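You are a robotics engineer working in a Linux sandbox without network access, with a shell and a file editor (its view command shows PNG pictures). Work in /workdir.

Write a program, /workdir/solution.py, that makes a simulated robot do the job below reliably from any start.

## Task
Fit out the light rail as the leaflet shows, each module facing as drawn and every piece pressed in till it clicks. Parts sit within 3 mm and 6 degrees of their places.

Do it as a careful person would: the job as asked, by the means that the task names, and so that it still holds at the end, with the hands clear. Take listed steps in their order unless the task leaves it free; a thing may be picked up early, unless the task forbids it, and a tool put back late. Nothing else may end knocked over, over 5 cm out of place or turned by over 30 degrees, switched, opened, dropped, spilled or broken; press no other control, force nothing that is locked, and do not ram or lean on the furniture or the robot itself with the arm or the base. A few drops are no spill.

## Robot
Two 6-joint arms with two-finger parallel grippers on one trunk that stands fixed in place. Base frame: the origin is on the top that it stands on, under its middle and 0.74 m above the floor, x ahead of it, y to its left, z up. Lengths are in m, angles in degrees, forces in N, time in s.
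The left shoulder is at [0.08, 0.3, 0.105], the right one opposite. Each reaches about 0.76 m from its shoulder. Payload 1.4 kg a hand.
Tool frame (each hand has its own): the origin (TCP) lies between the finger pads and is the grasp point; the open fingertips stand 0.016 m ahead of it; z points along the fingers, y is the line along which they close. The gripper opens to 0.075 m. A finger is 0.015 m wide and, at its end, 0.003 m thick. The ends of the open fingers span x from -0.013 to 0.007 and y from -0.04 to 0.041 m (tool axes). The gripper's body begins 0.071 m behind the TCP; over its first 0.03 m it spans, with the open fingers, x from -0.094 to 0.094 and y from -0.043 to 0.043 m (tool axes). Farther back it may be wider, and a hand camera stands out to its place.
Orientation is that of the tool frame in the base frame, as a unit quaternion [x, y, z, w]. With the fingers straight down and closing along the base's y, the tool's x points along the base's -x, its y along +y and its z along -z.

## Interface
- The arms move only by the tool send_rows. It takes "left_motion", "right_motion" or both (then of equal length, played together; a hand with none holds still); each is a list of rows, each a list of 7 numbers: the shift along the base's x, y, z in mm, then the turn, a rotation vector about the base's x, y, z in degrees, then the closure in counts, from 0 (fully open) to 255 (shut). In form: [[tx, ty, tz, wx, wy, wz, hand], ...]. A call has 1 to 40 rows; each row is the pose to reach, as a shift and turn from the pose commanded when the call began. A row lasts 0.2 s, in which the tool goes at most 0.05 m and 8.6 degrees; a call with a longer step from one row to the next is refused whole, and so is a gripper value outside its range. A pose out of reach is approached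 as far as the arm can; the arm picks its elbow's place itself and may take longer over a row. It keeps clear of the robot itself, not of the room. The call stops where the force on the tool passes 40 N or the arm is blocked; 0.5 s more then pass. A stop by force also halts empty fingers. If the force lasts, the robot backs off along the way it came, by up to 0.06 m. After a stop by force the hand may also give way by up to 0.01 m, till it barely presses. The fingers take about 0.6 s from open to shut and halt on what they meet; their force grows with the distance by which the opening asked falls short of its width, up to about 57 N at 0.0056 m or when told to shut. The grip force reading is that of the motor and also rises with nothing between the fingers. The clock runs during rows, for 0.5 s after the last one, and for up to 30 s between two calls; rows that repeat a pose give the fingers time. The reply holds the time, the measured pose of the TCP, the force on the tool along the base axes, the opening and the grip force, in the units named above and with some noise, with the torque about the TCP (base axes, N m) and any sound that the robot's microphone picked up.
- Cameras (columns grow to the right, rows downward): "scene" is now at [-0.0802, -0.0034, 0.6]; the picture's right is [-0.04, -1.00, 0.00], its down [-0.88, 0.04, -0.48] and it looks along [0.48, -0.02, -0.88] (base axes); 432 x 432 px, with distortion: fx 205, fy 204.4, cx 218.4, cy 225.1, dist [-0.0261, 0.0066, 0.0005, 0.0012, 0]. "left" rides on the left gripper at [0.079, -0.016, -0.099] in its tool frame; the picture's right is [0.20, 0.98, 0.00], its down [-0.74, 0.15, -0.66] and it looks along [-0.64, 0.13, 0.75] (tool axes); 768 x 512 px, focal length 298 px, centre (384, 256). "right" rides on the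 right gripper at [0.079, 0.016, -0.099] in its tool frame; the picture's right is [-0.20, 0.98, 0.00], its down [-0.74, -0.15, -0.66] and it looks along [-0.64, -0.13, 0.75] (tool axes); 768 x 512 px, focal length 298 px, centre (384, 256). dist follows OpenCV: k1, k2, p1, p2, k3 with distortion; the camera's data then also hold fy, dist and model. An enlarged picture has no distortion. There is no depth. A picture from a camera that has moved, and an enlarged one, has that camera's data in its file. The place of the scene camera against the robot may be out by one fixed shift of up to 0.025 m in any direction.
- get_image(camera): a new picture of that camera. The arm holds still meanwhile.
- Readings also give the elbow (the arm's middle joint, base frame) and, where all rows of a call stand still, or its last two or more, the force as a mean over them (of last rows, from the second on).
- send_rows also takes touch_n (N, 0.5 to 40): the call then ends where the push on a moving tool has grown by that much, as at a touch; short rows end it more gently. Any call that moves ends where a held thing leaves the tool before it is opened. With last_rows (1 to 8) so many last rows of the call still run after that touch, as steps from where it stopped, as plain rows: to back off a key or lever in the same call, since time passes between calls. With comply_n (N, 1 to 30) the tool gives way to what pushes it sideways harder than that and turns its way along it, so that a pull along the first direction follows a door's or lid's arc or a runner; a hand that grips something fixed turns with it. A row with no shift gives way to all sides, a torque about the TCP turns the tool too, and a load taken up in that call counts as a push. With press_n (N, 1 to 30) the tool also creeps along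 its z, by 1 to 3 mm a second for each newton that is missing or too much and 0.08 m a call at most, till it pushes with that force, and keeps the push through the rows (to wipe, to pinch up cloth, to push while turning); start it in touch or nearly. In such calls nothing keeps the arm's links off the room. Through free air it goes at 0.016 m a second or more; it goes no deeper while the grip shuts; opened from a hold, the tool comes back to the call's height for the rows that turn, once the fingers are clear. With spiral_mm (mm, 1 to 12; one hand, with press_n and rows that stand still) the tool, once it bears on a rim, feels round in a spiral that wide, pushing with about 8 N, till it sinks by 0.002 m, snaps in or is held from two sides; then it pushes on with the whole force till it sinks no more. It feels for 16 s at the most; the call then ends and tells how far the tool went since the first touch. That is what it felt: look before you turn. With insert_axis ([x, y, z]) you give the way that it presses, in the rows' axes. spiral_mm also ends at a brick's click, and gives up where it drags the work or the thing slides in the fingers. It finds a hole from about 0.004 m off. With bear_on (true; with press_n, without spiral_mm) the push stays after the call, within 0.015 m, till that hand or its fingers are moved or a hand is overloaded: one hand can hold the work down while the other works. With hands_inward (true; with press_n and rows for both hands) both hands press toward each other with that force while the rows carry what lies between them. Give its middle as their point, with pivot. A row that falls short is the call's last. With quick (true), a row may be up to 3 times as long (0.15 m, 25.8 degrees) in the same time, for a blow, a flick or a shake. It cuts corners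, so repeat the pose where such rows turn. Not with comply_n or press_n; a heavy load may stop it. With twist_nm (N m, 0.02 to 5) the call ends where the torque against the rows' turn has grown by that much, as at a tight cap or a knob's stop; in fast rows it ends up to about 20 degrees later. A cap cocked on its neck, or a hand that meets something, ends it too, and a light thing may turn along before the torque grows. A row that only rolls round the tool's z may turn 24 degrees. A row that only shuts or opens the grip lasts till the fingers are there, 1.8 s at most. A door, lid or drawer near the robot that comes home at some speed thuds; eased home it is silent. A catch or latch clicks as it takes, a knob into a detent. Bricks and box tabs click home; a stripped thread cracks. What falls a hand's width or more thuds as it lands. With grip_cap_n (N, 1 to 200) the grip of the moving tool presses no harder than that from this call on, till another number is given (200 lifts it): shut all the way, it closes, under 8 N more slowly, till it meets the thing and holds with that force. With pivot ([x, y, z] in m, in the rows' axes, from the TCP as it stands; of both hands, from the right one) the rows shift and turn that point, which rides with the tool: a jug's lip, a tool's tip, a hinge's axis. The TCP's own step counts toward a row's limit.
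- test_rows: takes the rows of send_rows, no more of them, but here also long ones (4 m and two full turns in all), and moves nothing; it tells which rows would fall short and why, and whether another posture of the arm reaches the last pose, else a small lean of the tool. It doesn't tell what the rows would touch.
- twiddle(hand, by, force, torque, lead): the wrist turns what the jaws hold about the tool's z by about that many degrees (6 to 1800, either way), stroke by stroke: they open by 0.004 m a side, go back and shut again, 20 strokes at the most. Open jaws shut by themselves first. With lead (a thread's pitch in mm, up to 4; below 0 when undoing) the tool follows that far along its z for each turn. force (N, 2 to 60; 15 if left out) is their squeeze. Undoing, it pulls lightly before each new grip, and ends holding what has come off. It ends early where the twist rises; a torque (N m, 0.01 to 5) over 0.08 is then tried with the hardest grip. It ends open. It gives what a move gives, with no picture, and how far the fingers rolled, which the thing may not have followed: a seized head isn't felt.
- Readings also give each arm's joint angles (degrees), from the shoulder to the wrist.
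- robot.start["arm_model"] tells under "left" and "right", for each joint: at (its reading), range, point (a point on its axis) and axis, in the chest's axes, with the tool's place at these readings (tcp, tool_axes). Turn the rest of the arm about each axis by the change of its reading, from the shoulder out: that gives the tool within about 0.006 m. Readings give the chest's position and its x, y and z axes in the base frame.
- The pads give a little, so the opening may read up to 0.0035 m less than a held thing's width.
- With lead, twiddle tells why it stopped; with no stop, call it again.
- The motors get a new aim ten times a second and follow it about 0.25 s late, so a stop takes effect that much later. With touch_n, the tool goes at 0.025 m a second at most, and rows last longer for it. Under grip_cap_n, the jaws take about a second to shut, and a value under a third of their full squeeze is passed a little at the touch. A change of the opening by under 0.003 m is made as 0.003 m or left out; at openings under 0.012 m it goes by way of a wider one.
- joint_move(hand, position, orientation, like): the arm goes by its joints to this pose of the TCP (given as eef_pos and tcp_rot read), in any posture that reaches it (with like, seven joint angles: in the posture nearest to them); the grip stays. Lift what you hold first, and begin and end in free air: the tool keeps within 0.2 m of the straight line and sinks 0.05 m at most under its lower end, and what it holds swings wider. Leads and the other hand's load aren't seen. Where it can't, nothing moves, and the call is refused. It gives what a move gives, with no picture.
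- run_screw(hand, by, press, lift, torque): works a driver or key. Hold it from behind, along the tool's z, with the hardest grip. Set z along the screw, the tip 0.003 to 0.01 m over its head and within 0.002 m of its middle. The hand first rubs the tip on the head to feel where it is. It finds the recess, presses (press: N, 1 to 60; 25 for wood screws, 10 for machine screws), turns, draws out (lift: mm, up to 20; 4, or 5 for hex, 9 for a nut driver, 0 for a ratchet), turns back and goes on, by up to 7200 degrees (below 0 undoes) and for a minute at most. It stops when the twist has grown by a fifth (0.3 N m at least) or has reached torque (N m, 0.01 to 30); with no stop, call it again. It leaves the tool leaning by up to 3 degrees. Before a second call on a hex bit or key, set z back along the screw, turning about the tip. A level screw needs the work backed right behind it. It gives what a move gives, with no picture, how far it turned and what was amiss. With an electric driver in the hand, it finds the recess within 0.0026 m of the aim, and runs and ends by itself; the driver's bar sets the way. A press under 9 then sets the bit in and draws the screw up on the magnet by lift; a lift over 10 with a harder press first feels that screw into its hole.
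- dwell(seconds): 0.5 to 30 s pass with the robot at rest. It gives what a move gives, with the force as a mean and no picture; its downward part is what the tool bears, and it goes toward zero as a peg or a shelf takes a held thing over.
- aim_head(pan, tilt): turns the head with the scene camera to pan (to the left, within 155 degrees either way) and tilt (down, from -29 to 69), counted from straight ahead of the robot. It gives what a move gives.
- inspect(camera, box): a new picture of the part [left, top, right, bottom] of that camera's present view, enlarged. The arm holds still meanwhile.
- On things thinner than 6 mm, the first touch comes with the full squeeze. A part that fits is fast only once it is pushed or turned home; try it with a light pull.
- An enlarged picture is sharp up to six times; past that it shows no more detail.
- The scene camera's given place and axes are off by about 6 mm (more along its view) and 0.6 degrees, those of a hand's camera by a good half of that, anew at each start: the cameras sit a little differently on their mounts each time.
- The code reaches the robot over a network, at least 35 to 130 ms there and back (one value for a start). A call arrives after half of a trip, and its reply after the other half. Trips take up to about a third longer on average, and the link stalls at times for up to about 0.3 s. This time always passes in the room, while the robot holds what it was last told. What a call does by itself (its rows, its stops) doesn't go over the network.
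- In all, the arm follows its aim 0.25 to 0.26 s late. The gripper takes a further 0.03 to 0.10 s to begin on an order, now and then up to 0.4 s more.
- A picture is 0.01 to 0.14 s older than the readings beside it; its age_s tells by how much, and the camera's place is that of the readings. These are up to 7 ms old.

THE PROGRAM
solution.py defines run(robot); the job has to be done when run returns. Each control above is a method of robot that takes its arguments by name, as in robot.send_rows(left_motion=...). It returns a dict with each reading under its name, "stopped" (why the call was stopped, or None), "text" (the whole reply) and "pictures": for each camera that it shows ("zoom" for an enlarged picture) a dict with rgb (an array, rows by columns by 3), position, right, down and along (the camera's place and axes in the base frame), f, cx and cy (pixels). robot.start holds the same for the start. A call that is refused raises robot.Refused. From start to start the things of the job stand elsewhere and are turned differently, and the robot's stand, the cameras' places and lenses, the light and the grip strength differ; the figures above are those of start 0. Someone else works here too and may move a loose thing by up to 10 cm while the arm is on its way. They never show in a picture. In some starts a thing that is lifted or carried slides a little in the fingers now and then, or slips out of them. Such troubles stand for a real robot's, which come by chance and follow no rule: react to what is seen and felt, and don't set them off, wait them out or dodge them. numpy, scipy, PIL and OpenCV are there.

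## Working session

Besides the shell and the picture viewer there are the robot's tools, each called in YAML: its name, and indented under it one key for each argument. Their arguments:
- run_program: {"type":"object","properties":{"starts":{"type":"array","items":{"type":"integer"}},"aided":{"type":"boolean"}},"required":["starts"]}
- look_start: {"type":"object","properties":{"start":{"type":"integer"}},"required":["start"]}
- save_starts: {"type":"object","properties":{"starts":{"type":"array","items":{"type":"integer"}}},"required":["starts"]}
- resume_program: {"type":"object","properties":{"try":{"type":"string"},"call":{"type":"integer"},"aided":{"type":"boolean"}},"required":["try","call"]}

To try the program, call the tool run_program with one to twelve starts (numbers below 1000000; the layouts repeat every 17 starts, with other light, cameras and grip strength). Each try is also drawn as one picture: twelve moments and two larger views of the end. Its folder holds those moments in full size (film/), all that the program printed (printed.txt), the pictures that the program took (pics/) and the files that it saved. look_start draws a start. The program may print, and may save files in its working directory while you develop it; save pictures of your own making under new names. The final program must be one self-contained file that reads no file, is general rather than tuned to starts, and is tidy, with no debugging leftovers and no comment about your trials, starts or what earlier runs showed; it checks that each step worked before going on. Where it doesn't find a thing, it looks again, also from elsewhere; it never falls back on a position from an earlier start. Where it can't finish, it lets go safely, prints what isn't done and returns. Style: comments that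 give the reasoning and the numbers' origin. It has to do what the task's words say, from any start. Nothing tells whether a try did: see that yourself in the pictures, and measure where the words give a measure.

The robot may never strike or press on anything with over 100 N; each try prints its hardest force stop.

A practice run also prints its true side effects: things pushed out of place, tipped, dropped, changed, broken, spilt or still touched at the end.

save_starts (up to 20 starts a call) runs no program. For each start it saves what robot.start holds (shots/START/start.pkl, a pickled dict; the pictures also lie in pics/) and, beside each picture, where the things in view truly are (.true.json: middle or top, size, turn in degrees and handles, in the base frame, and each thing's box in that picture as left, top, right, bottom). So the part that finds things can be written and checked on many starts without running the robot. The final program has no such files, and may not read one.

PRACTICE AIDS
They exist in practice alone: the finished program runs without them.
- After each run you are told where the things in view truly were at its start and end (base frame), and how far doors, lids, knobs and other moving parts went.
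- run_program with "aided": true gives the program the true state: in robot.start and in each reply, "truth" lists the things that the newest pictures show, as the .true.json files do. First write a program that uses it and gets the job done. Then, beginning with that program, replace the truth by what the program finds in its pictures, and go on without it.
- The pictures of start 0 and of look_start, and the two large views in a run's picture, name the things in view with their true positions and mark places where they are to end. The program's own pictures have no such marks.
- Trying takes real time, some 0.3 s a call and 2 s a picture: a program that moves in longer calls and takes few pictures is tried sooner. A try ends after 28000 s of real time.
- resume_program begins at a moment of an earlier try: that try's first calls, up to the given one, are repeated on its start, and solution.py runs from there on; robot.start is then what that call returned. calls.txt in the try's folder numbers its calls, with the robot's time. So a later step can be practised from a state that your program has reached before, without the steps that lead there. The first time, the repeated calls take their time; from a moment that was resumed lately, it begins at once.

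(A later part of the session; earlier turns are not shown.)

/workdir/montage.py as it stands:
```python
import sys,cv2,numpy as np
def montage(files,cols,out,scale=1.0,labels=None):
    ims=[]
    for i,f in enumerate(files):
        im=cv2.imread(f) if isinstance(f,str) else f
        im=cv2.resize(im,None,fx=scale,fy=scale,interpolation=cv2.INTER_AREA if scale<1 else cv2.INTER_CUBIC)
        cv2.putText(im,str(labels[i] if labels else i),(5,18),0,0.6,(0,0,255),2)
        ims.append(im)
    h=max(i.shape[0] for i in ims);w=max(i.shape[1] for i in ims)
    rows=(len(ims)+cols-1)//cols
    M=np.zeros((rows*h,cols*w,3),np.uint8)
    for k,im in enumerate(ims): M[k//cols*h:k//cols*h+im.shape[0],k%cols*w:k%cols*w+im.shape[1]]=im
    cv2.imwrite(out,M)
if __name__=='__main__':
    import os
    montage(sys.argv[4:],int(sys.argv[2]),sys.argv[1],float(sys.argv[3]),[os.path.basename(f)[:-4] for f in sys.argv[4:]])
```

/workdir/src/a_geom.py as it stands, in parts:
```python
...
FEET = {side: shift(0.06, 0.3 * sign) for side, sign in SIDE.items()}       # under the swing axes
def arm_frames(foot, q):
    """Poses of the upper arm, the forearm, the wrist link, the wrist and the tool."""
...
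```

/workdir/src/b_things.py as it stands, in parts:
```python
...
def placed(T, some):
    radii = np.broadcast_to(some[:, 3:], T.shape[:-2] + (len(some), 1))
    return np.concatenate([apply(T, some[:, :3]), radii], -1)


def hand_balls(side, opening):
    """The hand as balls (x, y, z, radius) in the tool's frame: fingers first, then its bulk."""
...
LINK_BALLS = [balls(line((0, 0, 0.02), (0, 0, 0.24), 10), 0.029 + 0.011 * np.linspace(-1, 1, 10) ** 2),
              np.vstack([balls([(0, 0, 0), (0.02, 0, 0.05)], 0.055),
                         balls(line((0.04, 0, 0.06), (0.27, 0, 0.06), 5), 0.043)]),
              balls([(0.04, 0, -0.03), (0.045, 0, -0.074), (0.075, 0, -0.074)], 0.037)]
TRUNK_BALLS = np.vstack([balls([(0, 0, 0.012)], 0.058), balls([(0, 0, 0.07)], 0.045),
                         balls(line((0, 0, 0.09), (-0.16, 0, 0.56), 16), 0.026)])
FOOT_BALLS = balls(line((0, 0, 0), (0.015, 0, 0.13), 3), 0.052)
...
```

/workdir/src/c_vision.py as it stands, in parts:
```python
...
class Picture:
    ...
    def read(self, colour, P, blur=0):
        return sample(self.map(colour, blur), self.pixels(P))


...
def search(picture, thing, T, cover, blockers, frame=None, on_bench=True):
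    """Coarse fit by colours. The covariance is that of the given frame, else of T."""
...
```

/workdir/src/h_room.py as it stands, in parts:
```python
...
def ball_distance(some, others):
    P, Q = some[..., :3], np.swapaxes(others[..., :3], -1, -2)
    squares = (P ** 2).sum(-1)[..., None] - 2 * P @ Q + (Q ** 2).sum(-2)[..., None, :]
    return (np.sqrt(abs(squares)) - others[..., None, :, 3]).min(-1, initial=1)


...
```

```bash
cd /workdir && cat src/k_world.py src/l_job.py
```

```text
# ------------------------------------------------------------------ the world

class World:
    """The robot, the things, and what is known of where they are."""

    def __init__(self, robot):
        self.link, self.estimate = Link(robot), Estimate()
        self.head = Head(self.link, self.estimate)
        self.arms = [Arm(self.link, self.estimate, side) for side in SIDE]
        self.parts = [Part(*entry) for entry in BUILD]
        self.rail, self.leaflet = Rail(self.parts), Leaflet()
        self.bench = None

    def other(self, arm):
        return self.arms[arm is self.arms[0]]

    def where(self, thing):
        if thing in self.rail.fitted():
            return self.rail.spot.T @ thing.in_rail
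        return thing.spot.T if thing.spot else None

    def boxes(self, *but):
        return [box for thing in (*self.parts, self.rail, self.leaflet)
                if thing not in but and self.where(thing) is not None
                for box in thing.boxes(self.where(thing))]

    def held(self, arm):
        return next((part for part in self.parts if isinstance(part.spot, Hold) and part.spot.arm is arm), None)

    def missing(self):
        return [part for part in self.parts if self.where(part) is None]

    # -------------------------------------------------------------- moving about

    def go(self, arm, q):
        """Takes an arm to these joint angles by a clear way, with the other arm out of it."""
        if abs(q - arm.q).max() < 2:
            return
        if abs(q - arm.parked).max() > 0:
            self.park(self.other(arm))
        part = self.held(arm)
        load = part.balls(part.spot.in_tool()) if part else None
        corners = Room(self, arm, part).route(arm.q, q, arm.opening, load)
        if corners is None:
            raise Setback(f"the {arm.side} arm has no clear way")
        arm.travel(corners)

    def park(self, *arms):
        for arm in arms:
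            self.go(arm, arm.parked)

    def viewpoint(self, point, distance, facing=Z, arms=None):
        """The arm and the joint angles for a good view of a point on a face that looks this way,
        from that distance or as near as can be, and the cost of the view."""
        draw, best = np.random.default_rng(0), (None, None, np.inf)
        ways = unit(draw.normal(size=(6000, 3)) + facing + 0.7 * Z)
        ways = ways[(ways[:, 2] > 0.3) & (ways @ facing > 0.35)]
        far = distance * np.exp(draw.uniform(0, 1.2, len(ways)))
        right = unit(np.cross(ways, draw.normal(size=ways.shape)))
        # The fingers fill the lower half of the picture, so the point goes in the upper one.
        cameras = (pose(np.stack([right, np.cross(right, ways), -ways], -1), point + far[:, None] * ways)
                   @ pose(turn(0, -20)))
        hiding = [box for box in self.boxes() if box_distance(point, *box) > 0.002]
        for arm in arms or self.arms:
            q = inverse(arm.foot, cameras @ inv(arm.mount))
            costs = 2 * np.log(far / distance) - np.log(ways @ facing) + abs(q - arm.q).max(1) / 300
            costs += 0.5 * (abs(self.other(arm).q - self.other(arm).parked).max() > 2)
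            k = np.flatnonzero(slack(q) > 4)
            k = k[np.argsort(costs[k])[:150]]
            if len(k):
                room = Room(self, arm)
                k = k[room.clearance(q[k], arm.opening) > 0.025]
            for n in k:
                sight_line = np.c_[line(point, cameras[n, :3, 3], 30), np.zeros(30)]
                near = point + 0.012 * CORNERS * [1, 1, 0.3] + 0.008 * facing
                if (costs[n] < best[2] and not behind(near, cameras[n, :3, 3], hiding).any() and
                        ball_distance(sight_line, np.vstack([room.balls, placed(arm.foot, FOOT_BALLS)])).min() > 0.01):
                    best = arm, q[n], costs[n]
        return best

    def view(self, *target, **options):
        """A hand's picture of a point, or None."""
        arm, q, _ = self.viewpoint(*target, **options)
        if arm:
            self.go(arm, q)
            return self.look(arm)

    # -------------------------------------------------------------- looking

    def masked(self, picture):
        """Blanks out the robot, with a margin for what is still unknown of the camera's place."""
        shift_doubt = self.estimate.cover[self.head.shift_errors, self.head.shift_errors].max() ** 0.5
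        margin = 0.004 + shift_doubt * (picture.camera is self.head)
        picture.hide_balls(TRUNK_BALLS, margin)
        for arm in self.arms:
            body = arm.balls(arm.q, arm.opening)
            picture.hide_balls(body[(norm(body[:, :3] - picture.eye) > 0.21) | (picture.camera is not arm)], margin)
            picture.fill_box(picture.hidden, arm.foot, FOOT_PLATE + [margin, margin, 0])
        if self.rail.spot:
            T, half = self.rail.boxes(self.rail.spot.T)[0]
            for x in np.linspace(-0.9, 0.9, 10) * half[0]:
                picture.fill_box(picture.rail, T @ shift(x), half * [0.1, 1, 1] + 0.002)
        return picture

    def look(self, arm):
        return self.masked(arm.look())

    def sweep(self):
        return [self.masked(picture) for picture in self.head.sweep()]

    def sight(self, picture, thing, **options):
        """A part may have shifted. The rest stands still, so a surprise there is the arm's."""
        hiding = self.boxes(thing, *self.rail.fitted() if thing is self.rail else ())
        if thing in self.parts:
            changes = thing.spot.shifts()
        else:
            changes = [(picture.index[:6], degrees) for degrees in ((0, 0.8) if picture.camera in self.arms else (0,))]
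        return sight(self.estimate, picture, thing, hiding, changes, **options)

    def lose(self, part):
        part.last_seen, part.spot = part.spot.T[:3, 3], None

    def find_top(self, part):
        """Turns a cap's frame so that the ribs are on its top. They are on one of two opposite
        faces, and are sought till they are seen, or else are on the one that isn't seen plain."""
        flips = [np.eye(4), pose(turn(1, 180))]
        sides = [(flip, unit((part.spot.T @ flip)[:3, :3] @ (Z + 0.6 * s * X))) for flip in flips for s in (-1, 1)]
        plain = None
        for flip, facing in sorted(sides, key=lambda side: -side[1][2]):
            if facing[2] > -0.1 and flip is not plain:
                picture = self.view(apply(part.spot.T @ flip, part.half * Z), 0.14, facing)
                if picture is None:
                    continue
                self.confirm(picture, part)
                close = self.masked(picture.camera.look_at(part.spot.T[:3, 3], 0.035))
                verdict = ribbed(close, part.spot.T @ flip, self.boxes(part))
                if verdict:
                    break
                plain = plain if verdict is None else flip
        else:
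            if plain is None:
                raise Setback("its ribs can't be seen")
            flip = plain @ flips[1]
        part.spot.first, part.top_known = part.spot.first @ flip, True

    def confirm(self, picture, part):
        """Looks whether a loose part lies as expected. If not, it is sought in the same picture."""
        if not self.sight(picture, part):
            self.lose(part)
            self.find_parts([picture], fallen=True)
            raise Setback(f"the {part.name} isn't where it was")

    def confirm_way(self, picture, part):
        """From afar, a module is easily taken for one that lies the other way round."""
        if part.is_cap:
            return
        flips = [np.eye(4)] + [pose(turn(axis, 180)) for axis in range(3)]
        shares = [Fit([picture], part, part.spot.T @ flip, variance(1, 1), self.boxes(part), reaches=(2.5, 1.5)).share
                  for flip in flips]
        trace(2, "ways", shares)
        if max(shares) > shares[0] + 0.15:
            part.spot.first = part.spot.first @ flips[np.argmax(shares)]
            raise Setback(f"the {part.name} lies the other way round")

    def confirm_around(self, picture, point, *but):
        """Someone may have moved a part from nearby into the hand's way. That shows as bare bench
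        where the part was."""
        for part in self.parts:
            if part not in but and isinstance(part.spot, Spot) and norm(part.spot.T[:3, 3] - point) < 0.2:
                P = apply(part.spot.T, 0.6 * part.half * CORNERS)
                bench = picture.read("bench", P)[~behind(P, picture.eye, self.boxes(part))]
                if np.nansum(bench) > 1.5:
                    self.confirm(picture, part)

    def refind(self, part):
        """Searches for a part: round where it was last, then all over the bench."""
        def views():
            near = part.last_seen
            self.park(*self.arms)
            yield [self.masked(self.head.look_at(near, 0.2))]
            picture = self.view(near * [1, 1, 0], 0.25)
            yield [picture] if picture else []
            self.park(*self.arms)
            pictures = self.sweep()
            yield pictures
            yield from self.lookouts(pictures)

        for pictures in [] if part.spot else views():
            self.find_parts(pictures, fallen=True)
            if part.spot:
                break
        if not part.spot:
            raise Setback(f"the {part.name} can't be found")

    def lookouts(self, pictures):
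        """Yields views from high up, first those that show the most of what the pictures don't.
        The hands stay above the leaflet's top, so these are safe before anything is known."""
        points = GRID[::4, ::4][(self.bench * (REACH < 0.75))[::4, ::4] > 0] + 0.015 * Z
        choices = [(arm, arm.parked + [swing * SIDE[arm.side], 0, 0, 0, 0, roll])
                   for arm in self.arms for swing in range(-140, 61, 40) for roll in (-100, 0, 100)]
        choices = [(arm, q) for arm, q in choices if Room(self, arm).clearance(q[None], FULL_OPENING) > 0.01]
        unseen, near = np.ones(len(points)), 0.004 * CORNERS[::2] / 0.2

        def shown(arm, q):
            camera = forward(arm.foot, q) @ arm.mount
            x, y, z = apply(inv(camera), points).T
            clear = (abs(x) < 1.1 * z) & (y < 0) & (y > -0.75 * z) & ~behind(points, camera[:3, 3], self.boxes())
            return (clear * unseen / np.maximum(z, 0.4) ** 2).sum()

        for _ in range(10):
            for picture in pictures:
                unseen *= np.where(np.isfinite(picture.read("bench", points[:, None] + near)).all(1)
                                   & ~behind(points, picture.eye, self.leaflet.boxes(self.leaflet.spot.T) if self.leaflet.spot else []), 0.1, 1)
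            arm, q = choices.pop(np.argmax([shown(*choice) for choice in choices]))
            self.go(arm, q)
            pictures = [self.look(arm)]
            yield pictures

    def survey(self):
        """Finds the leaflet, the rail and the parts."""
        # The arms hide other parts of the bench once they are up. They rise within their own
        # planes and draw back as they do, so they meet nothing.
        pictures = self.sweep()
        for arm in self.arms:
            arm.travel([np.r_[arm.q[0], arm.parked[1:]], arm.parked])
        pictures += self.sweep()
        self.bench = bench_map(pictures)
        for views in itertools.chain([pictures], self.lookouts(pictures)):
            if not self.leaflet.spot:
                self.find_leaflet(views)
            if not self.rail.spot:
                self.find_rail(views)
            if self.leaflet.spot and self.rail.spot:
                break
        if not self.rail.spot:
            raise Setback("the rail can't be found")
        for picture in pictures if self.leaflet.spot else []:
            self.sight(picture, self.leaflet, frame=Leaflet.board)
        self.find_parts(pictures)
        self.calibrate()
        for views in self.lookouts(pictures) if self.missing() else []:
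            self.find_parts(views)
            if not self.missing():
                break
        self.find_arrow()

    def find_leaflet(self, pictures):
        T = guess_leaflet(pictures)
        if T is not None:
            self.leaflet.spot = Spot(self.estimate, flat(*T[:2, 3], heading(T[:3, 0])), 25, 4)

    def find_rail(self, pictures):
        T = guess_rail(pictures, self.rail, self.boxes())
        if T is None:
            return
        self.rail.spot = Spot(self.estimate, flat(*T[:2, 3], heading(T[:3, 0])), 50, 3)
        shown = [likeness(picture, visible_edges(self.rail, T, picture, self.boxes(self.rail)), T[None])[1][0]
                 for picture in pictures]
        best = pictures[np.argmax(shown)]
        if not self.sight(best, self.rail, guess=T, cover=variance([4, 3, 4], [1, 0.7, 0.7])):
            self.rail.spot = None

    def calibrate(self):
        """Each hand looks at the rail from high up, which shows its joints' errors, and then at the
        leaflet if the arm's links come near that."""
        for arm in self.arms:
            high = np.array([arm.parked + [swing * SIDE[arm.side], 0, 0, 0, 0, roll]
                             for swing in range(-130, 31, 10) for roll in range(-105, 106, 15)])
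            high = high[Room(self, arm).clearance(high, FULL_OPENING) > 0.015]
            eyes = inv(forward(arm.foot, high) @ arm.mount)
            targets = [(self.rail, np.eye(4), line(-0.21 * X, 0.21 * X, 15))] * 2
            if self.leaflet.spot and norm(self.leaflet.spot.T[:3, 3] - arm.foot[:3, 3]) < 0.45:
                targets += [(self.leaflet, Leaflet.board, self.leaflet.edges(None).table()["at"])] * 2
            tried, mount_known = np.zeros(len(high)), False
            for thing, frame, points in targets:
                x, y, z = apply(eyes, apply(thing.spot.T, points)).T
                shown = ((abs(x) < 1.1 * z) & (y < -0.05 * z) & (y > -0.75 * z)) / np.maximum(z, 0.3)
                q = high[np.argmax(shown.sum(0) * (1 - tried))]
                tried = np.maximum(tried, ramp(abs(high - q).max(1), 100, 0) * 0.7)
                self.go(arm, q)
                mount_known = mount_known or arm.sight_fingers()
                good = self.sight(self.look(arm), thing, frame=frame)
                trace(2 if good else 1, "calibrate", arm.side, thing.name, q, good, list(self.estimate.x[arm.joint_errors].round(1)))

    def find_arrow(self):
        """Turns the rail's frame so that the yellow arrow is where that frame has it. The bare wall
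        mirrors the blue bench, so the label is the only warm patch on it."""
        label = np.array([(x, LABEL[0, 1], z) for x in np.linspace(*LABEL[:, 0], 9) for z in (0.005, 0.008, 0.011)])
        warmth = {}
        for distance in (0.2, 0.13, 0.3):
            for way in (0, 180):
                T = self.rail.spot.T @ pose(turn(2, way))
                picture = self.view(apply(T, LABEL.mean(0)), distance, -T[:3, 1])
                if picture and self.sight(picture, self.rail, frame=pose(t=turn(2, way) @ LABEL.mean(0))):
                    P = apply(self.rail.spot.T @ pose(turn(2, way)), label)
                    close = self.masked(picture.camera.look_at(P.mean(0), 0.04))
                    values = close.read("warm", P)[~behind(P, close.eye, self.boxes(self.rail))]
                    if np.isfinite(values).sum() > 12:
                        warmth[way] = np.nanmean(values)
                trace(1, "arrow", warmth)
                if max(warmth.values(), default=0) > 0.6:
                    break
            if max(warmth.values(), default=0) > 0.4 or (len(warmth) == 1 and min(warmth.values()) < 0.1):
                break
        if not warmth:
            raise Setback("the rail's arrow can't be seen")
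        if warmth.get(180, 0.25) > warmth.get(0, 0.25):
            self.rail.spot.first = self.rail.spot.first @ pose(turn(2, 180))

    def find_parts(self, pictures, fallen=False):
        """Looks closely at patches that may be missing parts. The white, grey and dark ones can be
        taken for each other at a glance, so they come last and the best matches are taken first."""
        for picture in pictures:
            picture.T = picture.model(self.estimate.x)
        closer = []
        for neutral in (False, True):
            parts = [part for part in self.missing() if (part.colour in ("white", "grey", "dark")) == neutral]
            matches = []
            for part in {part.colour: part for part in parts}.values():
                patches = [patch for patch in blobs(pictures, part, self.boxes()) if on_grid(self.bench, patch[0][None])[0] > 0]
                for point, picture, value in patches[:4]:
                    if value < 0.5 * patches[0][2]:
                        break
                    close = next((close for at, close in closer if norm(at - point) < 0.02), None)
                    if close is None:
                        close = self.masked(picture.camera.look_at(point, 0.07))
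                        closer.append((point, close))
                    faces = part.faces()[:None if fallen else 1]
                    matches.append((*match_part(close, part, faces, point, self.boxes()), close, part.colour))
            trace(2, "matches", [(round(m[0], 2), m[3], m[1] is not None and m[1][:2, 3].round(2).tolist()) for m in matches])
            for quality, T, close, colour in sorted(matches, key=lambda match: -match[0]):
                part = next((part for part in self.missing() if part.colour == colour), None)
                if part and quality > 0.3 and min(box_distance(T[:3, 3], *box) for box in self.boxes()) > 0.005:
                    part.spot, part.top_known = Spot(self.estimate, T), not part.is_cap
                    if not self.sight(close, part, cover=variance(3, 3)):
                        part.spot = None
# ------------------------------------------------------------------ the job

ATTEMPTS = 14                 # carries and setbacks for one part; a cap needs up to four carries


class Job:
    def __init__(self, world):
        self.world = world

    def fit(self, part):
        """Works on a part till it is in the rail, and tells whether it is."""
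        for _ in range(ATTEMPTS):
            try:
                self.advance(part)
            except Setback as setback:
                print(f"{part.name}: {setback}")
                self.recover()
            if part.in_rail is not None:
                return True
        return False

    def advance(self, part):
        """One carry: of the part, of one that is in its way, or of what is still in a hand."""
        world = self.world
        held = next(filter(None, map(world.held, world.arms)), None)
        if not held:
            for lost in world.missing():
                world.refind(lost)
            if not part.top_known:
                world.find_top(part)
            move = self.choose(part)
            trace(1, "PLAN", move.part.name, move.arm.side, move.seats, round(move.cost, 1), "tilt", tilt(move.part.spot.T @ move.grasp), tilt(move.goal @ move.grasp), "elbow", inverse(move.arm.foot, np.array([move.part.spot.T, move.goal]) @ move.grasp)[:, 2].round())
            self.attempt(self.take, move, move.part.spot.T)
            held = move.part
        move = (held is part and Planner(world, held).plan()) or self.aside(held)
        trace(1, "HELD", move.seats, round(move.cost, 1), move.goal[:3, 3] * 1000, tilt(move.goal @ move.grasp))
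        self.attempt(self.insert if move.seats else self.put_down, move, move.goal)

    @staticmethod
    def attempt(step, move, where):
        """A step that fails stays on the part's list, so that the next plan is another one."""
        move.part.failures.append((move.arm.side, where @ move.grasp))
        step(move)
        move.part.failures.pop()

    def choose(self, part):
        """The next move for a part; or for a loose one, if there is no way without moving that."""
        world = self.world
        move = Planner(world, part).plan()
        if move:
            return move
        seat = (world.rail.spot.T @ part.seat())[:3, 3]
        loose = [other for other in world.parts if other.spot and other is not part]
        loose.sort(key=lambda other: min(norm(other.spot.T[:3, 3] - at) for at in (seat, part.spot.T[:3, 3])))
        for others in ([*loose[:1]], loose[1:2], loose[:2], loose[:3]):
            if others and Planner(world, part, *others).plan():
                return self.aside(others[0])
        raise Setback("no grasp leads to its seat")

    def aside(self, part):
        """A move to a free spot of the bench, from which the part can be taken well."""
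        planner = Planner(self.world, part)
        move = planner.by_way_of_bench(planner.take_costs(), np.zeros((2, len(planner.grasps.poses))))
        if not move:
            raise Setback(f"the {part.name} can't be moved aside")
        return move

    def take(self, move):
        world, arm, part = self.world, move.arm, move.part
        arm.grip(move.opening)
        world.go(arm, inverse(arm.foot, hover(part.spot.T @ move.grasp)))
        world.estimate.loosen(part.spot.index, spread(1, 1)[part.spot.free])
        picture = world.look(arm)
        world.confirm(picture, part)
        world.confirm_way(picture, part)
        world.confirm_around(picture, part.spot.T[:3, 3], part)
        target = part.spot.T @ move.grasp
        arm.glide(target + (hover(target) - target) / 2)
        world.confirm(world.look(arm), part)
        arm.glide(part.spot.T @ move.grasp)
        for tolerance in (0.0013, 0.0015, 0.002, 0.0025, 0.003, None):
            world.sight(world.look(arm), part)
            miss = (arm.tool - part.spot.T @ move.grasp)[:3, 3]
            trace(1, "take", miss * 1000)
            if tolerance is None:
                raise Setback("the fingers don't get round it")
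            if norm(miss * [0.6, 0.6, 1]) < tolerance:
                break
            arm.poise(part.spot.T @ move.grasp)
        arm.grip(0)
        trace(1, "grip", arm.opening, arm.reading("grasp_force"))
        # The pads give, so the opening reads a little less than the width.
        if not -0.004 < arm.opening - move.width < 0.002:
            arm.grip(move.opening)
            raise Setback("the fingers didn't close on it")
        part.spot = Hold(arm, inv(arm.tool) @ part.spot.T)
        arm.withdraw(hover(arm.tool))
        self.check_hold(arm, part)

    def check_hold(self, arm, part):
        """Sees how the part sits in the fingers, and gives the picture."""
        picture = self.world.look(arm)
        before = part.spot.in_tool()  #DEV
        if not self.world.sight(picture, part, least=15):
            raise Setback("it isn't seen in the fingers")
        trace(1 if norm(gap(before, part.spot.in_tool())[:3]) > 0.001 else 2, "hold", gap(before, part.spot.in_tool()))
        return picture

    def put_down(self, move):
        world, arm, part = self.world, move.arm, move.part
        world.go(arm, inverse(arm.foot, hover(move.goal @ move.grasp)))
        picture = world.look(arm)
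        world.sight(picture, part, least=15)
        world.confirm_around(picture, move.goal[:3, 3])
        goal = move.goal @ inv(part.spot.in_tool())
        arm.glide(shift(z=0.006) @ goal)
        # The bench's height is known to some 3 mm; so much too low presses with 3 N at the most.
        arm.glide(shift(z=-0.003) @ goal, mm=3, learn=False)
        left = arm.tool[2, 3] - goal[2, 3]
        if left > 0.002:
            arm.glide(shift(z=-0.003 - min(left, 0.006)) @ goal, mm=3, learn=False)
        trace(1, "put", left * 1000, gap(pose(t=goal[:3, 3]), pose(t=arm.tool[:3, 3])))
        arm.relax()
        T = part.laid_flat(part.spot.T)
        arm.grip(move.opening)
        part.spot = Spot(world.estimate, T, 4, 4)
        arm.withdraw(hover(arm.tool))
        world.confirm(world.look(arm), part)

    def insert(self, move):
        world, arm, part = self.world, move.arm, move.part
        seat = inv(world.rail.spot.T) @ move.goal

        def above(height):
            return shift(z=height) @ world.rail.spot.T @ seat @ inv(part.spot.in_tool())

        def miss():
            """Looks how far the part is from its seat. Close to it, little of the rail may show."""
            world.sight(self.check_hold(arm, part), world.rail, frame=part.seat())
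            off = gap(world.rail.spot.T @ seat, part.spot.T)
            trace(1, "miss", off)
            return off

        world.go(arm, inverse(arm.foot, above(HOVER)))
        picture = self.check_hold(arm, part)
        if not world.sight(picture, world.rail, frame=part.seat()):
            raise Setback("the rail isn't seen")
        world.confirm_around(picture, move.goal[:3, 3])
        for _ in range(3):
            arm.glide(above(0.036))
            if norm(miss()[:2]) < 0.002:
                break
        arm.glide(above(0.0115))
        # The slot takes a part that is up to 1.4 mm off.
        for tolerance in np.linspace(0.0007, 0.0013, 7):
            off = miss()
            if max(abs(off[0]) + part.half[1] * abs(off[5]), abs(off[1]) + part.half[0] * abs(off[5])) < tolerance:
                break
            arm.poise(above(0.0115))
        middle, arm.clicked = part.spot.in_tool()[:3, 3], False
        heights = [0.0108, 0.01, 0.009, 0.008, 0.007, 0.006, 0.005, 0.004, 0.004, 0.004]
        arm.bear([above(h) for h in heights], middle, [0] * 7 + [2, 5, 5])
        off = miss()
        if off[2] > 0.0075 or abs(off[0]) > 0.0012:
            raise Setback("it didn't enter its slot")
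        # The force grows slowly, so that the part snaps in with no more than it needs.
        with contextlib.suppress(Setback):
            for force in (12, 16, 20, 24, 28, 32, 36):
                if not arm.clicked:
                    arm.bear([above(0.003)] * 4, middle, force + np.array([-3, -2, -1, 0]))
                    trace(1, "press", force, arm.clicked, arm.reading("ft_force"), gap(world.rail.spot.T @ seat, part.spot.T))
        arm.relax()
        if not arm.clicked and miss()[2] > 0.0015:
            raise Setback("it didn't snap in")
        arm.grip(move.width + SEAT_SPARE)
        part.spot = Spot(world.estimate, world.rail.spot.T @ seat, 2, 2, level=False)
        arm.withdraw(hover(arm.tool, True))
        self.check_seat(arm, part, seat)

    def check_seat(self, arm, part, seat):
        """Looks at a part that has been let go in the rail. On its catches it would be 4 mm high."""
        world = self.world
        picture = world.look(arm)
        seen = world.sight(picture, world.rail, frame=part.seat()) and world.sight(picture, part)
        off = gap(world.rail.spot.T @ seat, part.spot.T)
        trace(1, "seat", seen, off)
        if norm(off[:3]) > 0.0028 and seen:
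            raise Setback("it doesn't sit in the rail")
        part.spot, part.in_rail = None, seat

    def recover(self):
        """Brings each hand clear of the things, and notes what it has lost."""
        for arm in self.world.arms:
            part = self.world.held(arm)
            if part and arm.opening < 2 * part.half.min() - 0.005:
                self.world.lose(part)
            if arm.tool[2, 3] < 0.065:
                with contextlib.suppress(Setback):
                    arm.relax()
                    arm.withdraw(hover(arm.tool, True))
```

```bash
cd /workdir && cat exp_common.py exp.py exp_body.py rp.py ed.py; ls; ls runs
```

```text
import pickle, time, atexit
np.set_printoptions(precision=2,suppress=True,linewidth=200)
def fmt(x): return '[%s | %s]'%(' '.join('%.2f'%v for v in x[:3]*1000),' '.join('%.2f'%v for v in np.degrees(x[3:])))
LEVEL=1;CALLS=[0]
def trace(level,*a):
    if level>LEVEL: return
    print(*[fmt(x) if isinstance(x,np.ndarray) and x.shape==(6,) and abs(x).max()<0.8 else x for x in a])
class Recorder:
    """dev only: records all replies for offline replay"""
    def __init__(s,robot):
        s.robot=robot;s.start=robot.start;s.Refused=robot.Refused;s.n=0
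        s.f=None if type(robot).__name__=='Fake' else open('replay.pkl','wb');s.put('start',{},robot.start)
    def put(s,name,args,reply):
        if not s.f: return
        r=dict(reply)
        if isinstance(r.get('pictures'),dict):
            r['pictures']={k:{**v,'rgb':cv2.imencode('.png',v['rgb'],[cv2.IMWRITE_PNG_COMPRESSION,1])[1]} for k,v in r['pictures'].items()}
        pickle.dump((name,args,r),s.f);s.f.flush()
    def __getattr__(s,name):
        def f(**a):
            try: r=getattr(s.robot,name)(**a)
            except s.Refused as e:
                s.put(name,a,{'refused':str(e)});raise
            s.n+=1;CALLS[0]=s.n;s.put(name,a,r);return r
        return f
import sys,types,os
def tilt(T): return round(np.degrees(np.arccos(-T[2,2].clip(-1,1)))*-np.sign(T[2,0]))
def checkpoint(w,tag):
    m=sys.modules.setdefault('sol',types.ModuleType('sol'))
    for k,v in list(globals().items()):
        if isinstance(v,type) and v.__module__ in (World.__module__,'sol'): v.__module__='sol';setattr(m,k,v)
    if w is None: return
    r=w.link.robot;w.link.robot=None
    if type(r.robot).__name__!='Fake': pickle.dump(w,open('ck_%d.pkl'%r.n,'wb'))
    w.link.robot=r;print('== %s call %d clock %.0f real %.0f'%(tag,r.n,w.link.readings['clock'],time.time()-T0))
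def overlay(w,picture,k=1):
    im=cv2.resize(np.ascontiguousarray(picture.rgb[...,::-1].clip(0,255).astype(np.uint8)),None,fx=k,fy=k,interpolation=cv2.INTER_CUBIC)
    for t in (*w.parts,w.rail,w.leaflet):
        if t.spot:
            e=visible_edges(t,t.spot.T,picture,w.boxes(t,*w.rail.fitted() if t is w.rail else ()))
            if len(e['at']):
                for u in picture.pixels(apply(t.spot.T,e['at'])): cv2.circle(im,tuple(((u+.5)*k-.5).round().astype(int).tolist()),1,(0,255,0) if t is w.rail else (255,0,255),-1)
    return im
_sight=World.sight
def _s(self,picture,thing,**o):
    r=_sight(self,picture,thing,**o)
    if not r and thing is not self.leaflet:
        print('  unseen',thing.name,CALLS[0])
        if type(self.link.robot.robot).__name__!='Fake': cv2.imwrite('fail_%d_%s.jpg'%(CALLS[0],thing.name.split()[0]),overlay(self,picture,2))
    return r
World.sight=_s
def run(robot):
    global T0,OUT
    OUT=sys.stdout
    if type(robot).__name__!='Fake': sys.stdout=open('log.txt','w',buffering=1)
    T0=time.time();checkpoint(None,'')
    cfg=open('/workdir/resume.txt').read().split() if os.path.exists('/workdir/resume.txt') else []
    if cfg:
        w=pickle.load(open(cfg[0],'rb'));w.link.robot=Recorder(robot);w.link.robot.n=int(cfg[0].split('_')[-1][:-4])
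    else:
        w=World(Recorder(robot))
        w.survey();checkpoint(w,'survey')
    go_on(w)
def go_on(w):
    job=Job(w)
    for part in w.parts:
        if part.in_rail is None:
            ok=job.fit(part);checkpoint(w,part.name+' '+str(ok))
            if not ok: break
    w.park(*w.arms)
    summary(w)
def summary(w):
    import collections
    sys.stdout=OUT
    print('DONE' if all(p.in_rail is not None for p in w.parts) else 'NOT DONE',dict(collections.Counter(SETBACKS)),'real',round(time.time()-T0))
SETBACKS=[]
_i=Setback.__init__
def _init(s,m): _i(s,m);SETBACKS.append(m[:45]);print('  @call',CALLS[0])
Setback.__init__=_init
def run(robot):
    link=Link(robot);est=Estimate();arms=[Arm(link,est,s) for s in SIDE];out=[]
    print([(j['range']) for j in robot.start['arm_model']['left']['joints']] if 'joints' in robot.start['arm_model']['left'] else robot.start['arm_model']['left'])
    for a in arms: a.travel([np.r_[a.q[0],a.parked[1:]]-[0,0,0,8,0,0],a.parked-[0,0,0,8,0,0]])
    rng=np.random.default_rng(0)
    for it in range(420):
        a=arms[it%2];s=SIDE[a.side]
        while True:
            kind=it//2%3
            if kind<2:
                ang=rng.uniform(-20,150)*s;r=rng.uniform(0.0,0.14);p=np.r_[turn(2,ang)[:2,0]*r,rng.choice([0.02,0.03,0.06,0.1,0.2])]
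            else:
                ang=rng.uniform(-130,130);r=rng.uniform(0.03,0.13);p=a.foot[:3,3]+np.r_[turn(2,ang)[:2,0]*r,rng.choice([0.02,0.03,0.06])]
            R=turn(2,rng.uniform(-180,180))@turn(1,rng.uniform(-50,50))@DOWN
            qb=inverse(a.foot,pose(R,p))
            if slack(qb)<8: continue
            qa=qb.copy()
            if kind<2: qa[0]=-30*s
            else: qa=np.r_[qb[0],10,90,70,qb[4:]]
            if kind==2 and qb[0]*s<-60: continue
            break
        path=np.vstack([np.linspace(a.q,qa,9)[1:],np.linspace(qa,qb,33)[1:]])
        P=a.given(path);turns=Rotation.from_matrix(P[:,:3,:3]@a.aim[:3,:3].T).as_rotvec(degrees=True)
        if norm(turns).max()>170: continue
        rows=[[*map(float,1000*(T[:3,3]-a.aim[:3,3])),*map(float,w),0] for T,w in zip(P,turns)]
        try: r=robot.test_rows(**{a.side+'_motion':rows})
        except robot.Refused as e: print(e);continue
        out.append((a.side,path,r['text']))
    pickle.dump(out,open('body.pkl','wb'))
    for o in out[:3]: print(o[2][:400])
# replay: python rp.py RUNDIR CKPT|- out call1,call2.. [crop x0 y0 x1 y1] ; draws all known things on those pictures
exec(open('/workdir/dev.py').read())
src=open('/workdir/exp.py').read();exec(src)
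LEVEL=int(os.environ.get('L',0))
d,ck,out,calls=sys.argv[1:5];calls=list(map(int,calls.split(',')));crop=list(map(int,sys.argv[5:9]))
OUT=sys.stdout;T0=time.time();checkpoint(None,'')
fake=Fake(d,max(calls)+1);ims={}
old=World.sight
def s(self,picture,thing,**o):
    r=old(self,picture,thing,**o)
    if fake.k in calls:
        im=bgr(picture);k=3 if crop else 1
        im=cv2.resize(im,None,fx=k,fy=k,interpolation=cv2.INTER_CUBIC)
        for t in (*self.parts,self.rail,self.leaflet):
            if t.spot:
                e=visible_edges(t,t.spot.T,picture,self.boxes(t,*self.rail.fitted() if t is self.rail else ()))
                if len(e['at']):
                    for u in picture.pixels(apply(t.spot.T,e['at'])): cv2.circle(im,tuple(((u+.5)*k-.5).round().astype(int).tolist()),1,(0,255,0) if t is self.rail else (255,0,255),-1)
        if crop: im=im[crop[1]*k:crop[3]*k,crop[0]*k:crop[2]*k]
        ims[fake.k]=im
    return r
World.sight=s
try:
    if ck!='-':
        w=pickle.load(open(f'{d}/ck_{ck}.pkl' if '/' not in ck else ck,'rb'));w.link.robot=Recorder(fake);w.link.robot.n=int(ck.split("_")[-1].split(".")[0]);fake.k=(int(ck)-int(os.environ.get('O',0))) if '/' not in ck else 0
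        go_on(w)
    else: run(fake)
except Diverged as e: print('diverged',e)
fs=[]
for i,im in ims.items(): cv2.imwrite(f'/tmp/{i}.png',im);fs.append(f'/tmp/{i}.png')
if fs: os.system('python /workdir/montage.py /workdir/v/%s.png %d %s '%(out,min(len(fs),int(os.environ.get('C',2))),os.environ.get('S',0.8))+' '.join(fs))
def sub(f,a,b,n=1):
    f=f if '/' in f or f.endswith('.py') else [x for x in __import__('glob').glob('/workdir/src/%s_*.py'%f)][0]
    s=open(f).read()
    assert s.count(a)>=1,(f,a)
    if n==1: assert s.count(a)==1,(f,a,s.count(a))
    open(f,'w').write(s.replace(a,b))
def between(f,a,b,new):
    f=[x for x in __import__('glob').glob('/workdir/src/%s_*.py'%f)][0]
    s=open(f).read()
    assert s.count(a)==1,(f,a,s.count(a))
    i=s.index(a);j=s.index(b,i+1) if b else len(s)
    open(f,'w').write(s[:i]+new+s[j:])
bak
base.py
build.sh
collect.py
colours.py
cview.py
dev.py
ed.py
exp.py
exp_body.py
exp_common.py
exp_head.py
fitmodel.py
fv.py
kin.py
kin0.py
lay.pkl
montage.py
partfit.pkl
partfit.py
pics
railfit.pkl
railfit.py
ribt.py
ribv.py
rp.py
runs
shots
solution.py
src
start0
t.py
tipfit.py
tips.py
tplan.py
tq.py
truths.pkl
tt.py
v
vis0.py
vis1.py
002_start1
003_start6
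004_start6
005_start12
006_start12
007_start12
008_start12
009_start12
010_start12
011_start12
012_start12
013_start12
014_start12
015_start12
016_start12
017_start17
017_start18
017_start19
017_start20
017_start21
017_start22
017_start23
017_start24
017_start25
018_start26
018_start27
018_start28
018_start29
018_start30
018_start31
018_start32
018_start33
019_start17
019_start18
019_start19
019_start20
019_start21
019_start22
019_start23
019_start24
019_start25
020_start26
020_start27
020_start28
020_start29
020_start30
020_start31
020_start32
020_start33
021_start17
021_start27
021_start31
022_start12
023_start12
024_start12
025_start34
025_start36
025_start37
025_start39
026_start34
026_start36
026_start37
026_start39
027_start36
```

```bash
cd /workdir && cp -r src bak/src_2005 && cat dev.py | head -80 && export OMP_NUM_THREADS=1 && python - <<'E'
import pickle,re,collections
o=pickle.load(open('runs/027_start36/body.pkl','rb'))
print(len(o))
c=collections.Counter()
for s,p,t in o:
    c[re.sub(r'[\d.]+','N',t)[:200]]+=1
for k,v in c.most_common(12): print(v,repr(k))
print(o[0][2])
E
```

```text
# offline helpers
import glob,pickle,sys,time,json,os
from montage import montage
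for _f in sorted(glob.glob(os.environ.get('SRC','/workdir/src')+'/[a-z]_*.py')): exec(compile(open(_f).read(),_f,'exec'))
np.set_printoptions(precision=4,suppress=True,linewidth=170)
def bgr(p): return np.ascontiguousarray(p.rgb[...,::-1].clip(0,255).astype(np.uint8))
def draw(im,p,thing,T,blockers=[],col=(0,255,0),r=1):
    e=visible_edges(thing,T,p,blockers)
    for u in p.pixels(apply(T,e['at'])): cv2.circle(im,tuple(u.round().astype(int).tolist()),r,col,-1)
    return im
exec(open('/workdir/exp_common.py').read())
def _fmt(x): return '[%s | %s]'%(' '.join('%.2f'%v for v in x[:3]*1000),' '.join('%.2f'%v for v in np.degrees(x[3:])))

def load_replay(d):
    out=[]
    with open(d+'/replay.pkl','rb') as f:
        while True:
            try: out.append(pickle.load(f))
            except Exception: break
    return out
def decoded(r):
    r=dict(r)
    if isinstance(r.get('pictures'),dict): r['pictures']={k:{**v,'rgb':cv2.imdecode(v['rgb'],1)} for k,v in r['pictures'].items()}
    return r
class Diverged(BaseException): pass
class Fake:
    fake=1
    class Refused(Exception): pass
    def __init__(s,d,stop=None): s.log=load_replay(d);s.start=decoded(s.log[0][2]);s.k=0;s.stop=stop
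    def __getattr__(s,name):
        def f(**a):
            s.k+=1
            if s.k>=len(s.log) or s.log[s.k][0]!=name or s.k==s.stop: raise Diverged('call %d %s'%(s.k,name))
            if 'refused' in s.log[s.k][2]: raise s.Refused(s.log[s.k][2]['refused'])
            return decoded(s.log[s.k][2])
        return f

import re
def truth(k):
    """start truth of layout k (dict name -> list of things)"""
    return pickle.load(open('/workdir/truths.pkl','rb'))[k%17]

def survey_data(k,hands=True):
    """replays the recorded survey of layout k: world, head tiles, hand pictures"""
    d=glob.glob(f'/workdir/runs/0[12][90]_start{k+17}')[0]
    w=World(Fake(d));H=[]
    for a in w.arms: a.send(a.steps([[a.q[0],-8,68,85,0,0],[50*SIDE[a.side],-8,68,85,0,0]]))
    P=[w.masked(p) for p in w.head.sweep()]
    def views():
        for a in w.arms:
            s=SIDE[a.side]
            for sw,ro in ((90,90),(45,90),(0,90),(-45,90),(-45,0),(0,0),(45,0),(45,-90),(0,-90),(50,0)):
                a.send(a.steps([[sw*s,-8,68,85,0,ro*s]]))
                if sw!=50: yield a,w.masked(a.look(),a)
    return w,P,views()

def true_world(k,seed=0):
    """a world filled from the truth of layout k"""
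    w,P,V=survey_data(k);R,L,bench,_=pickle.load(open('/workdir/lay.pkl','rb'))[k]
    tr=truth(k);tl=[t for t in tr if 'leaf' in t['name']]
    w.leaflet.spot=Spot(w.estimate,flat(*tl[0]['centre'][:2],tl[0]['yaw']) if tl else L)
    w.rail.spot=Spot(w.estimate,R@pose(turn(2,0 if k in (0,1,7) else 180)))
    w.bench=(smoothed(ramp(bench,0.3,0.7),0.1)>0.4).astype(np.float32)
    caps=[t for t in tr if 'cap' in t['name']]
    for part in w.parts:
        t=caps.pop() if part.is_cap else [t for t in tr if t['name'].split()[0]==part.name.split()[0]][0]
        part.spot=Spot(w.estimate,part.resting(ON_END[0],*t['centre'][:2],t['yaw']) if part.is_cap else part.resting(UPRIGHT,*t['centre'][:2],t['yaw']))
    return w
307
55 'every row is in reach'
14 "left hand would fall short: row N, N, N, N, N, N (row N: the arm would meet the robot's body; short by N m and N degrees; no clear posture reaches the last pose from here)"
12 "left hand would fall short: row N, N, N, N, N, N, N, N, N (row N: the arm would meet the robot's body; short by N m and N degrees; no clear posture reaches the last pose from here)"
11 "right hand would fall short: row N, N, N, N, N, N, N, N, N (row N: the arm would meet the robot's body; short by N m and N degrees; no clear posture reaches the last pose from here)"
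10 "left hand would fall short: row N, N, N, N, N, N, N, N (row N: the arm would meet the robot's body; short by N m and N degrees; no clear posture reaches the last pose from here)"
10 "right hand would fall short: row N, N, N, N, N, N, N, N, N, N (row N: the arm would meet the robot's body; short by N m and N degrees; no clear posture reaches the last pose from here)"
9 "right hand would fall short: row N, N, N, N, N (row N: the arm would meet the robot's body; short by N m and N degrees; no clear posture reaches the last pose from here)"
9 "right hand would fall short: row N, N, N, N, N, N (row N: the arm would meet the robot's body; short by N m and N degrees; no clear posture reaches the last pose from here)"
9 "left hand would fall short: row N, N, N, N, N, N, N, N, N, N (row N: the arm would meet the robot's body; short by N m and N degrees; no clear posture reaches the last pose from here)"
9 "right hand would fall short: row N, N, N, N, N, N, N (row N: the arm would meet the robot's body; short by N m and N degrees; no clear posture reaches the last pose from here)"
8 "right hand would fall short: row N, N, N, N, N, N, N, N (row N: the arm would meet the robot's body; short by N m and N degrees; no clear posture reaches the last pose from here)"
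8 "left hand would fall short: row N, N, N, N, N (row N: the arm would meet the robot's body; short by N m and N degrees; no clear posture reaches the last pose from here)"
right hand would fall short: row 27, 28, 29, 30, 31, 32, 33, 34, 35, 36, 37, 38, 39, 40 (row 27: the arm would meet the robot's body; short by 0.006 m and 1.0 degrees; no clear posture reaches the last pose from here)
```

```bash
cd /workdir && export OMP_NUM_THREADS=1 && cat > bodyfit.py <<'E'
exec(open('/workdir/dev.py').read())
import collections
o=pickle.load(open('runs/027_start36/body.pkl','rb'))
why=collections.Counter()
D=[]
for side,path,t in o:
    m=re.search(r'\(row (\d+): ([^;]*);',t)
    if not m: D.append((side,path,None));continue
    why[m.group(2)]+=1
    if 'body' in m.group(2): D.append((side,path,int(m.group(1))-1))
print(why)
def parts(side,q):
    fr=arm_frames(FEET[side],q)
    f,b=hand_balls(side,0.075)
    return {'fing':placed(fr[-1],f),'bulk':placed(fr[-1],b),'up':placed(fr[0],LINK_BALLS[0]),'fore':placed(fr[1],LINK_BALLS[1]),'link':placed(fr[2],LINK_BALLS[2])}
if __name__=='__main__':
  rows=[]
  for side,path,k in D:
    q=path if k is None else path[k-1:k+1]
    P=parts(side,q)
    body=np.concatenate(list(P.values()),1)
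    names=sum([[n]*P[n].shape[1] for n in P],[])
    dt=ball_distance(body,TRUNK_BALLS)-body[...,3]
    hand=np.concatenate([P['fing'],P['bulk']],1)
    df=ball_distance(hand,placed(FEET[side],FOOT_BALLS))-hand[...,3]
    if k is None: print('free',side,'trunk %.0f foot %.0f'%(dt.min()*1000,df.min()*1000),path[-1].round())
    else:
        j=dt[1].argmin()
        rows.append((dt[0].min(),dt[1].min(),df[1].min(),names[j],body[1,j,:3],side,k))
  for r in sorted(rows,key=lambda r:-min(r[1],r[2]))[:60]: print('%.0f %.0f foot %.0f'%(r[0]*1e3,r[1]*1e3,r[2]*1e3),r[3],r[4].round(3),r[5],r[6])
  print(np.percentile([min(r[1],r[2]) for r in rows],[0,10,25,50,75,90,100]))
E
python bodyfit.py | cut -c1-120
```

```text
Counter({"the arm would meet the robot's body": 252})
free left trunk 205 foot -3 [-20. -16. 144.  58.   4. -31.]
free right trunk 34 foot 55 [ 61. -15. 145.  50.  12. -88.]
free right trunk -7 foot 71 [  70.  -12.  146.   42.   23. -102.]
free right trunk -10 foot 66 [104. -15. 141.  51. -21. -82.]
free left trunk 242 foot 15 [ 30.  14. 134.  70. -17.  20.]
free left trunk 224 foot 7 [125. -18. 144.  62.  -3.  18.]
free left trunk 10 foot 196 [-75.  22.  96.  70.  -8.  43.]
free right trunk 54 foot 180 [ 56.  34.  99.  73.  23. -39.]
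free right trunk 242 foot 13 [-21.  26. 128.  76. -12.  10.]
free right trunk -4 foot 114 [ 65.  -6. 136.  47.  46. -95.]
free left trunk 14 foot 123 [-59.  -0. 134.  44. -36.  94.]
free left trunk 37 foot 197 [-93.  -6.  95.  69.  25.  47.]
free left trunk 11 foot 176 [-65.  14. 107.  69. -34.  72.]
free right trunk 11 foot 135 [120. -25. 114.  65. -42. -54.]
free left trunk 7 foot 72 [-61.  -1. 141.  51. -30.  69.]
free right trunk 15 foot 56 [125. -24. 129.  69. -27. -77.]
free left trunk 30 foot 122 [-108.  -25.  107.   79.   12.   30.]
free left trunk 8 foot 82 [-75. -15. 151.   1. -12. -12.]
free left trunk -1 foot 185 [-92.  -3. 118.  38.  29.  43.]
free right trunk 50 foot 103 [  49.  -10.  141.   39.   31. -108.]
free left trunk 52 foot 134 [-90. -24. 116.  44.  24.  23.]
free left trunk 13 foot 107 [-76.  16. 113.  66.  -4.  15.]
free left trunk 13 foot 69 [-76.   4. 126.  70. -19.  42.]
free right trunk -2 foot 201 [ 77.  10. 108.  52. -13. -50.]
free right trunk 75 foot 148 [78. -5. 92. 77.  5. 17.]
free left trunk 46 foot 160 [-56.  15. 122.  49. -26.  76.]
free left trunk 35 foot 141 [-88.  -8.  95.  73.  -1.  -2.]
free right trunk 38 foot 44 [116. -39. 147.  49. -24. -44.]
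free left trunk 220 foot 14 [  1. -25. 140.  71.  -2.  14.]
free left trunk 51 foot 60 [-88. -22. 126.  70.  12.  66.]
free left trunk -8 foot 111 [-101.  -20.  129.   48.   25.   44.]
free right trunk 6 foot 183 [ 68.  31.  99.  70.  18. -38.]
free right trunk 242 foot 19 [-41.  21. 129.  75.  -5.   5.]
free right trunk 31 foot 78 [ 79. -11. 138.  49.  -3. -39.]
free right trunk 25 foot 135 [75. 30. 99. 73.  0. -0.]
free right trunk 67 foot 117 [ 47.   8. 130.  52.  29. -69.]
free left trunk 185 foot 1 [  3. -46. 146.  64.  14.  42.]
free right trunk 25 foot 92 [ 65.   3. 123.  67.  16. -51.]
free right trunk 2 foot 99 [100. -11. 121.  69. -36. -89.]
free right trunk 220 foot 20 [  6.  -4. 134.  76.   2.  -5.]
free left trunk 5 foot 84 [-89.  -7. 116.  61.   1.   5.]
free left trunk -2 foot 115 [-54.  18. 135.  45. -47.  65.]
free left trunk 14 foot 126 [-80.  25. 102.  69.   4. -14.]
free right trunk 26 foot 129 [ 62.   2. 128.  50.   5. -83.]
free right trunk 31 foot 81 [123. -36. 118.  59. -15. -17.]
free left trunk 16 foot 149 [-92. -11. 100.  57.   4.   6.]
free right trunk 21 foot 108 [ 76.   5. 123.  37.  -3. -11.]
free left trunk 18 foot 151 [-96. -14. 101.  65.  15.  26.]
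free right trunk 7 foot 196 [ 80.  34.  85.  73.   3. -15.]
free right trunk 52 foot 129 [ 80. -14. 102.  62.  13.  22.]
free left trunk 209 foot 33 [ 58. -14. 135.  69.   6. -30.]
free right trunk 243 foot 50 [-111.   22.  126.   72.    1.   -1.]
free left trunk 30 foot 94 [-66.   5. 126.  59. -10.  46.]
free right trunk 17 foot 111 [ 82.  -9. 117.  68. -16. -76.]
free right trunk 21 foot 94 [ 66.  22. 115.  79.  24. -29.]
246 246 foot 49 up [ 0.06 -0.32  0.14] right 32
256 256 foot 48 up [0.07 0.33 0.14] left 35
235 232 foot 48 fore [0.07 0.27 0.36] left 29
216 211 foot 46 fore [0.05 0.26 0.36] left 30
239 235 foot 46 fore [ 0.06 -0.28  0.37] right 27
240 238 foot 45 fore [0.07 0.28 0.37] left 37
229 226 foot 43 fore [ 0.07 -0.27  0.36] right 29
146 142 foot 43 bulk [ 0.1  -0.19  0.05] right 15
243 243 foot 43 up [ 0.04 -0.32  0.14] right 33
249 249 foot 43 up [ 0.05 -0.32  0.14] right 33
244 241 foot 43 fore [ 0.06 -0.29  0.37] right 34
244 244 foot 42 up [0.07 0.32 0.14] left 32
246 246 foot 39 up [ 0.06 -0.32  0.14] right 25
244 244 foot 38 up [0.07 0.31 0.14] left 35
243 243 foot 38 up [ 0.06 -0.32  0.14] right 37
185 180 foot 37 fore [0.07 0.21 0.35] left 35
199 195 foot 37 fore [0.09 0.22 0.34] left 34
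165 159 foot 35 fore [0.06 0.2  0.34] left 32
251 251 foot 33 up [ 0.06 -0.33  0.14] right 39
254 254 foot 32 up [0.06 0.33 0.14] left 36
200 196 foot 30 fore [ 0.07 -0.23  0.35] right 34
247 246 foot 30 up [ 0.07 -0.32  0.14] right 26
167 161 foot 26 fore [0.01 0.22 0.34] left 34
223 219 foot 26 fore [ 0.08 -0.25  0.36] right 28
188 186 foot 25 fore [ 0.12 -0.19  0.33] right 35
223 220 foot 24 fore [0.05 0.27 0.36] left 37
239 239 foot 21 up [ 0.08 -0.31  0.14] right 30
237 233 foot 21 fore [0.05 0.28 0.37] left 31
231 231 foot 20 up [0.07 0.3  0.14] left 29
144 143 foot 20 fing [ 0.14 -0.15  0.06] right 35
158 151 foot 20 fore [-0.   -0.22  0.34] right 30
157 152 foot 19 fore [ 0.04 -0.2   0.34] right 38
155 147 foot 17 fore [ 0.03 -0.2   0.34] right 29
141 139 foot 17 fing [ 0.14 -0.13  0.08] right 28
173 172 foot 17 fing [ 0.13 -0.18  0.1 ] right 32
250 250 foot 16 up [0.07 0.32 0.14] left 28
238 237 foot 16 up [ 0.07 -0.31  0.14] right 36
158 155 foot 16 fing [0.17 0.13 0.07] left 32
228 228 foot 16 up [0.07 0.3  0.13] left 29
178 178 foot 16 fing [0.12 0.19 0.12] left 30
183 182 foot 16 fing [ 0.09 -0.2   0.15] right 33
225 224 foot 16 fore [ 0.14 -0.22  0.33] right 34
129 77 foot 15 fing [0.06 0.11 0.05] left 7
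132 126 foot 15 fore [0.04 0.17 0.32] left 37
176 169 foot 15 fore [0.01 0.23 0.35] left 30
243 243 foot 15 up [0.08 0.31 0.14] left 32
128 127 foot 14 fing [0.14 0.12 0.06] left 34
243 242 foot 14 up [0.06 0.32 0.14] left 34
127 122 foot 14 fore [-0.04 -0.2   0.31] right 37
160 156 foot 13 fore [ 0.14 -0.14  0.28] right 32
221 219 foot 13 fing [ 0.16 -0.23  0.07] right 36
223 221 foot 13 fore [0.16 0.2  0.32] left 30
247 247 foot 13 up [0.06 0.32 0.14] left 39
186 183 foot 13 fing [0.14 0.19 0.09] left 35
13 12 foot 56 fing [ 0.03 -0.07  0.01] right 32
229 229 foot 12 up [0.08 0.3  0.14] left 30
228 227 foot 10 fore [ 0.14 -0.23  0.34] right 31
184 181 foot 9 fore [0.15 0.16 0.29] left 33
233 233 foot 9 up [0.05 0.31 0.14] left 34
228 228 foot 9 up [0.08 0.29 0.14] left 32
[-0.03 -0.02 -0.01 -0.    0.01  0.02  0.05]
```

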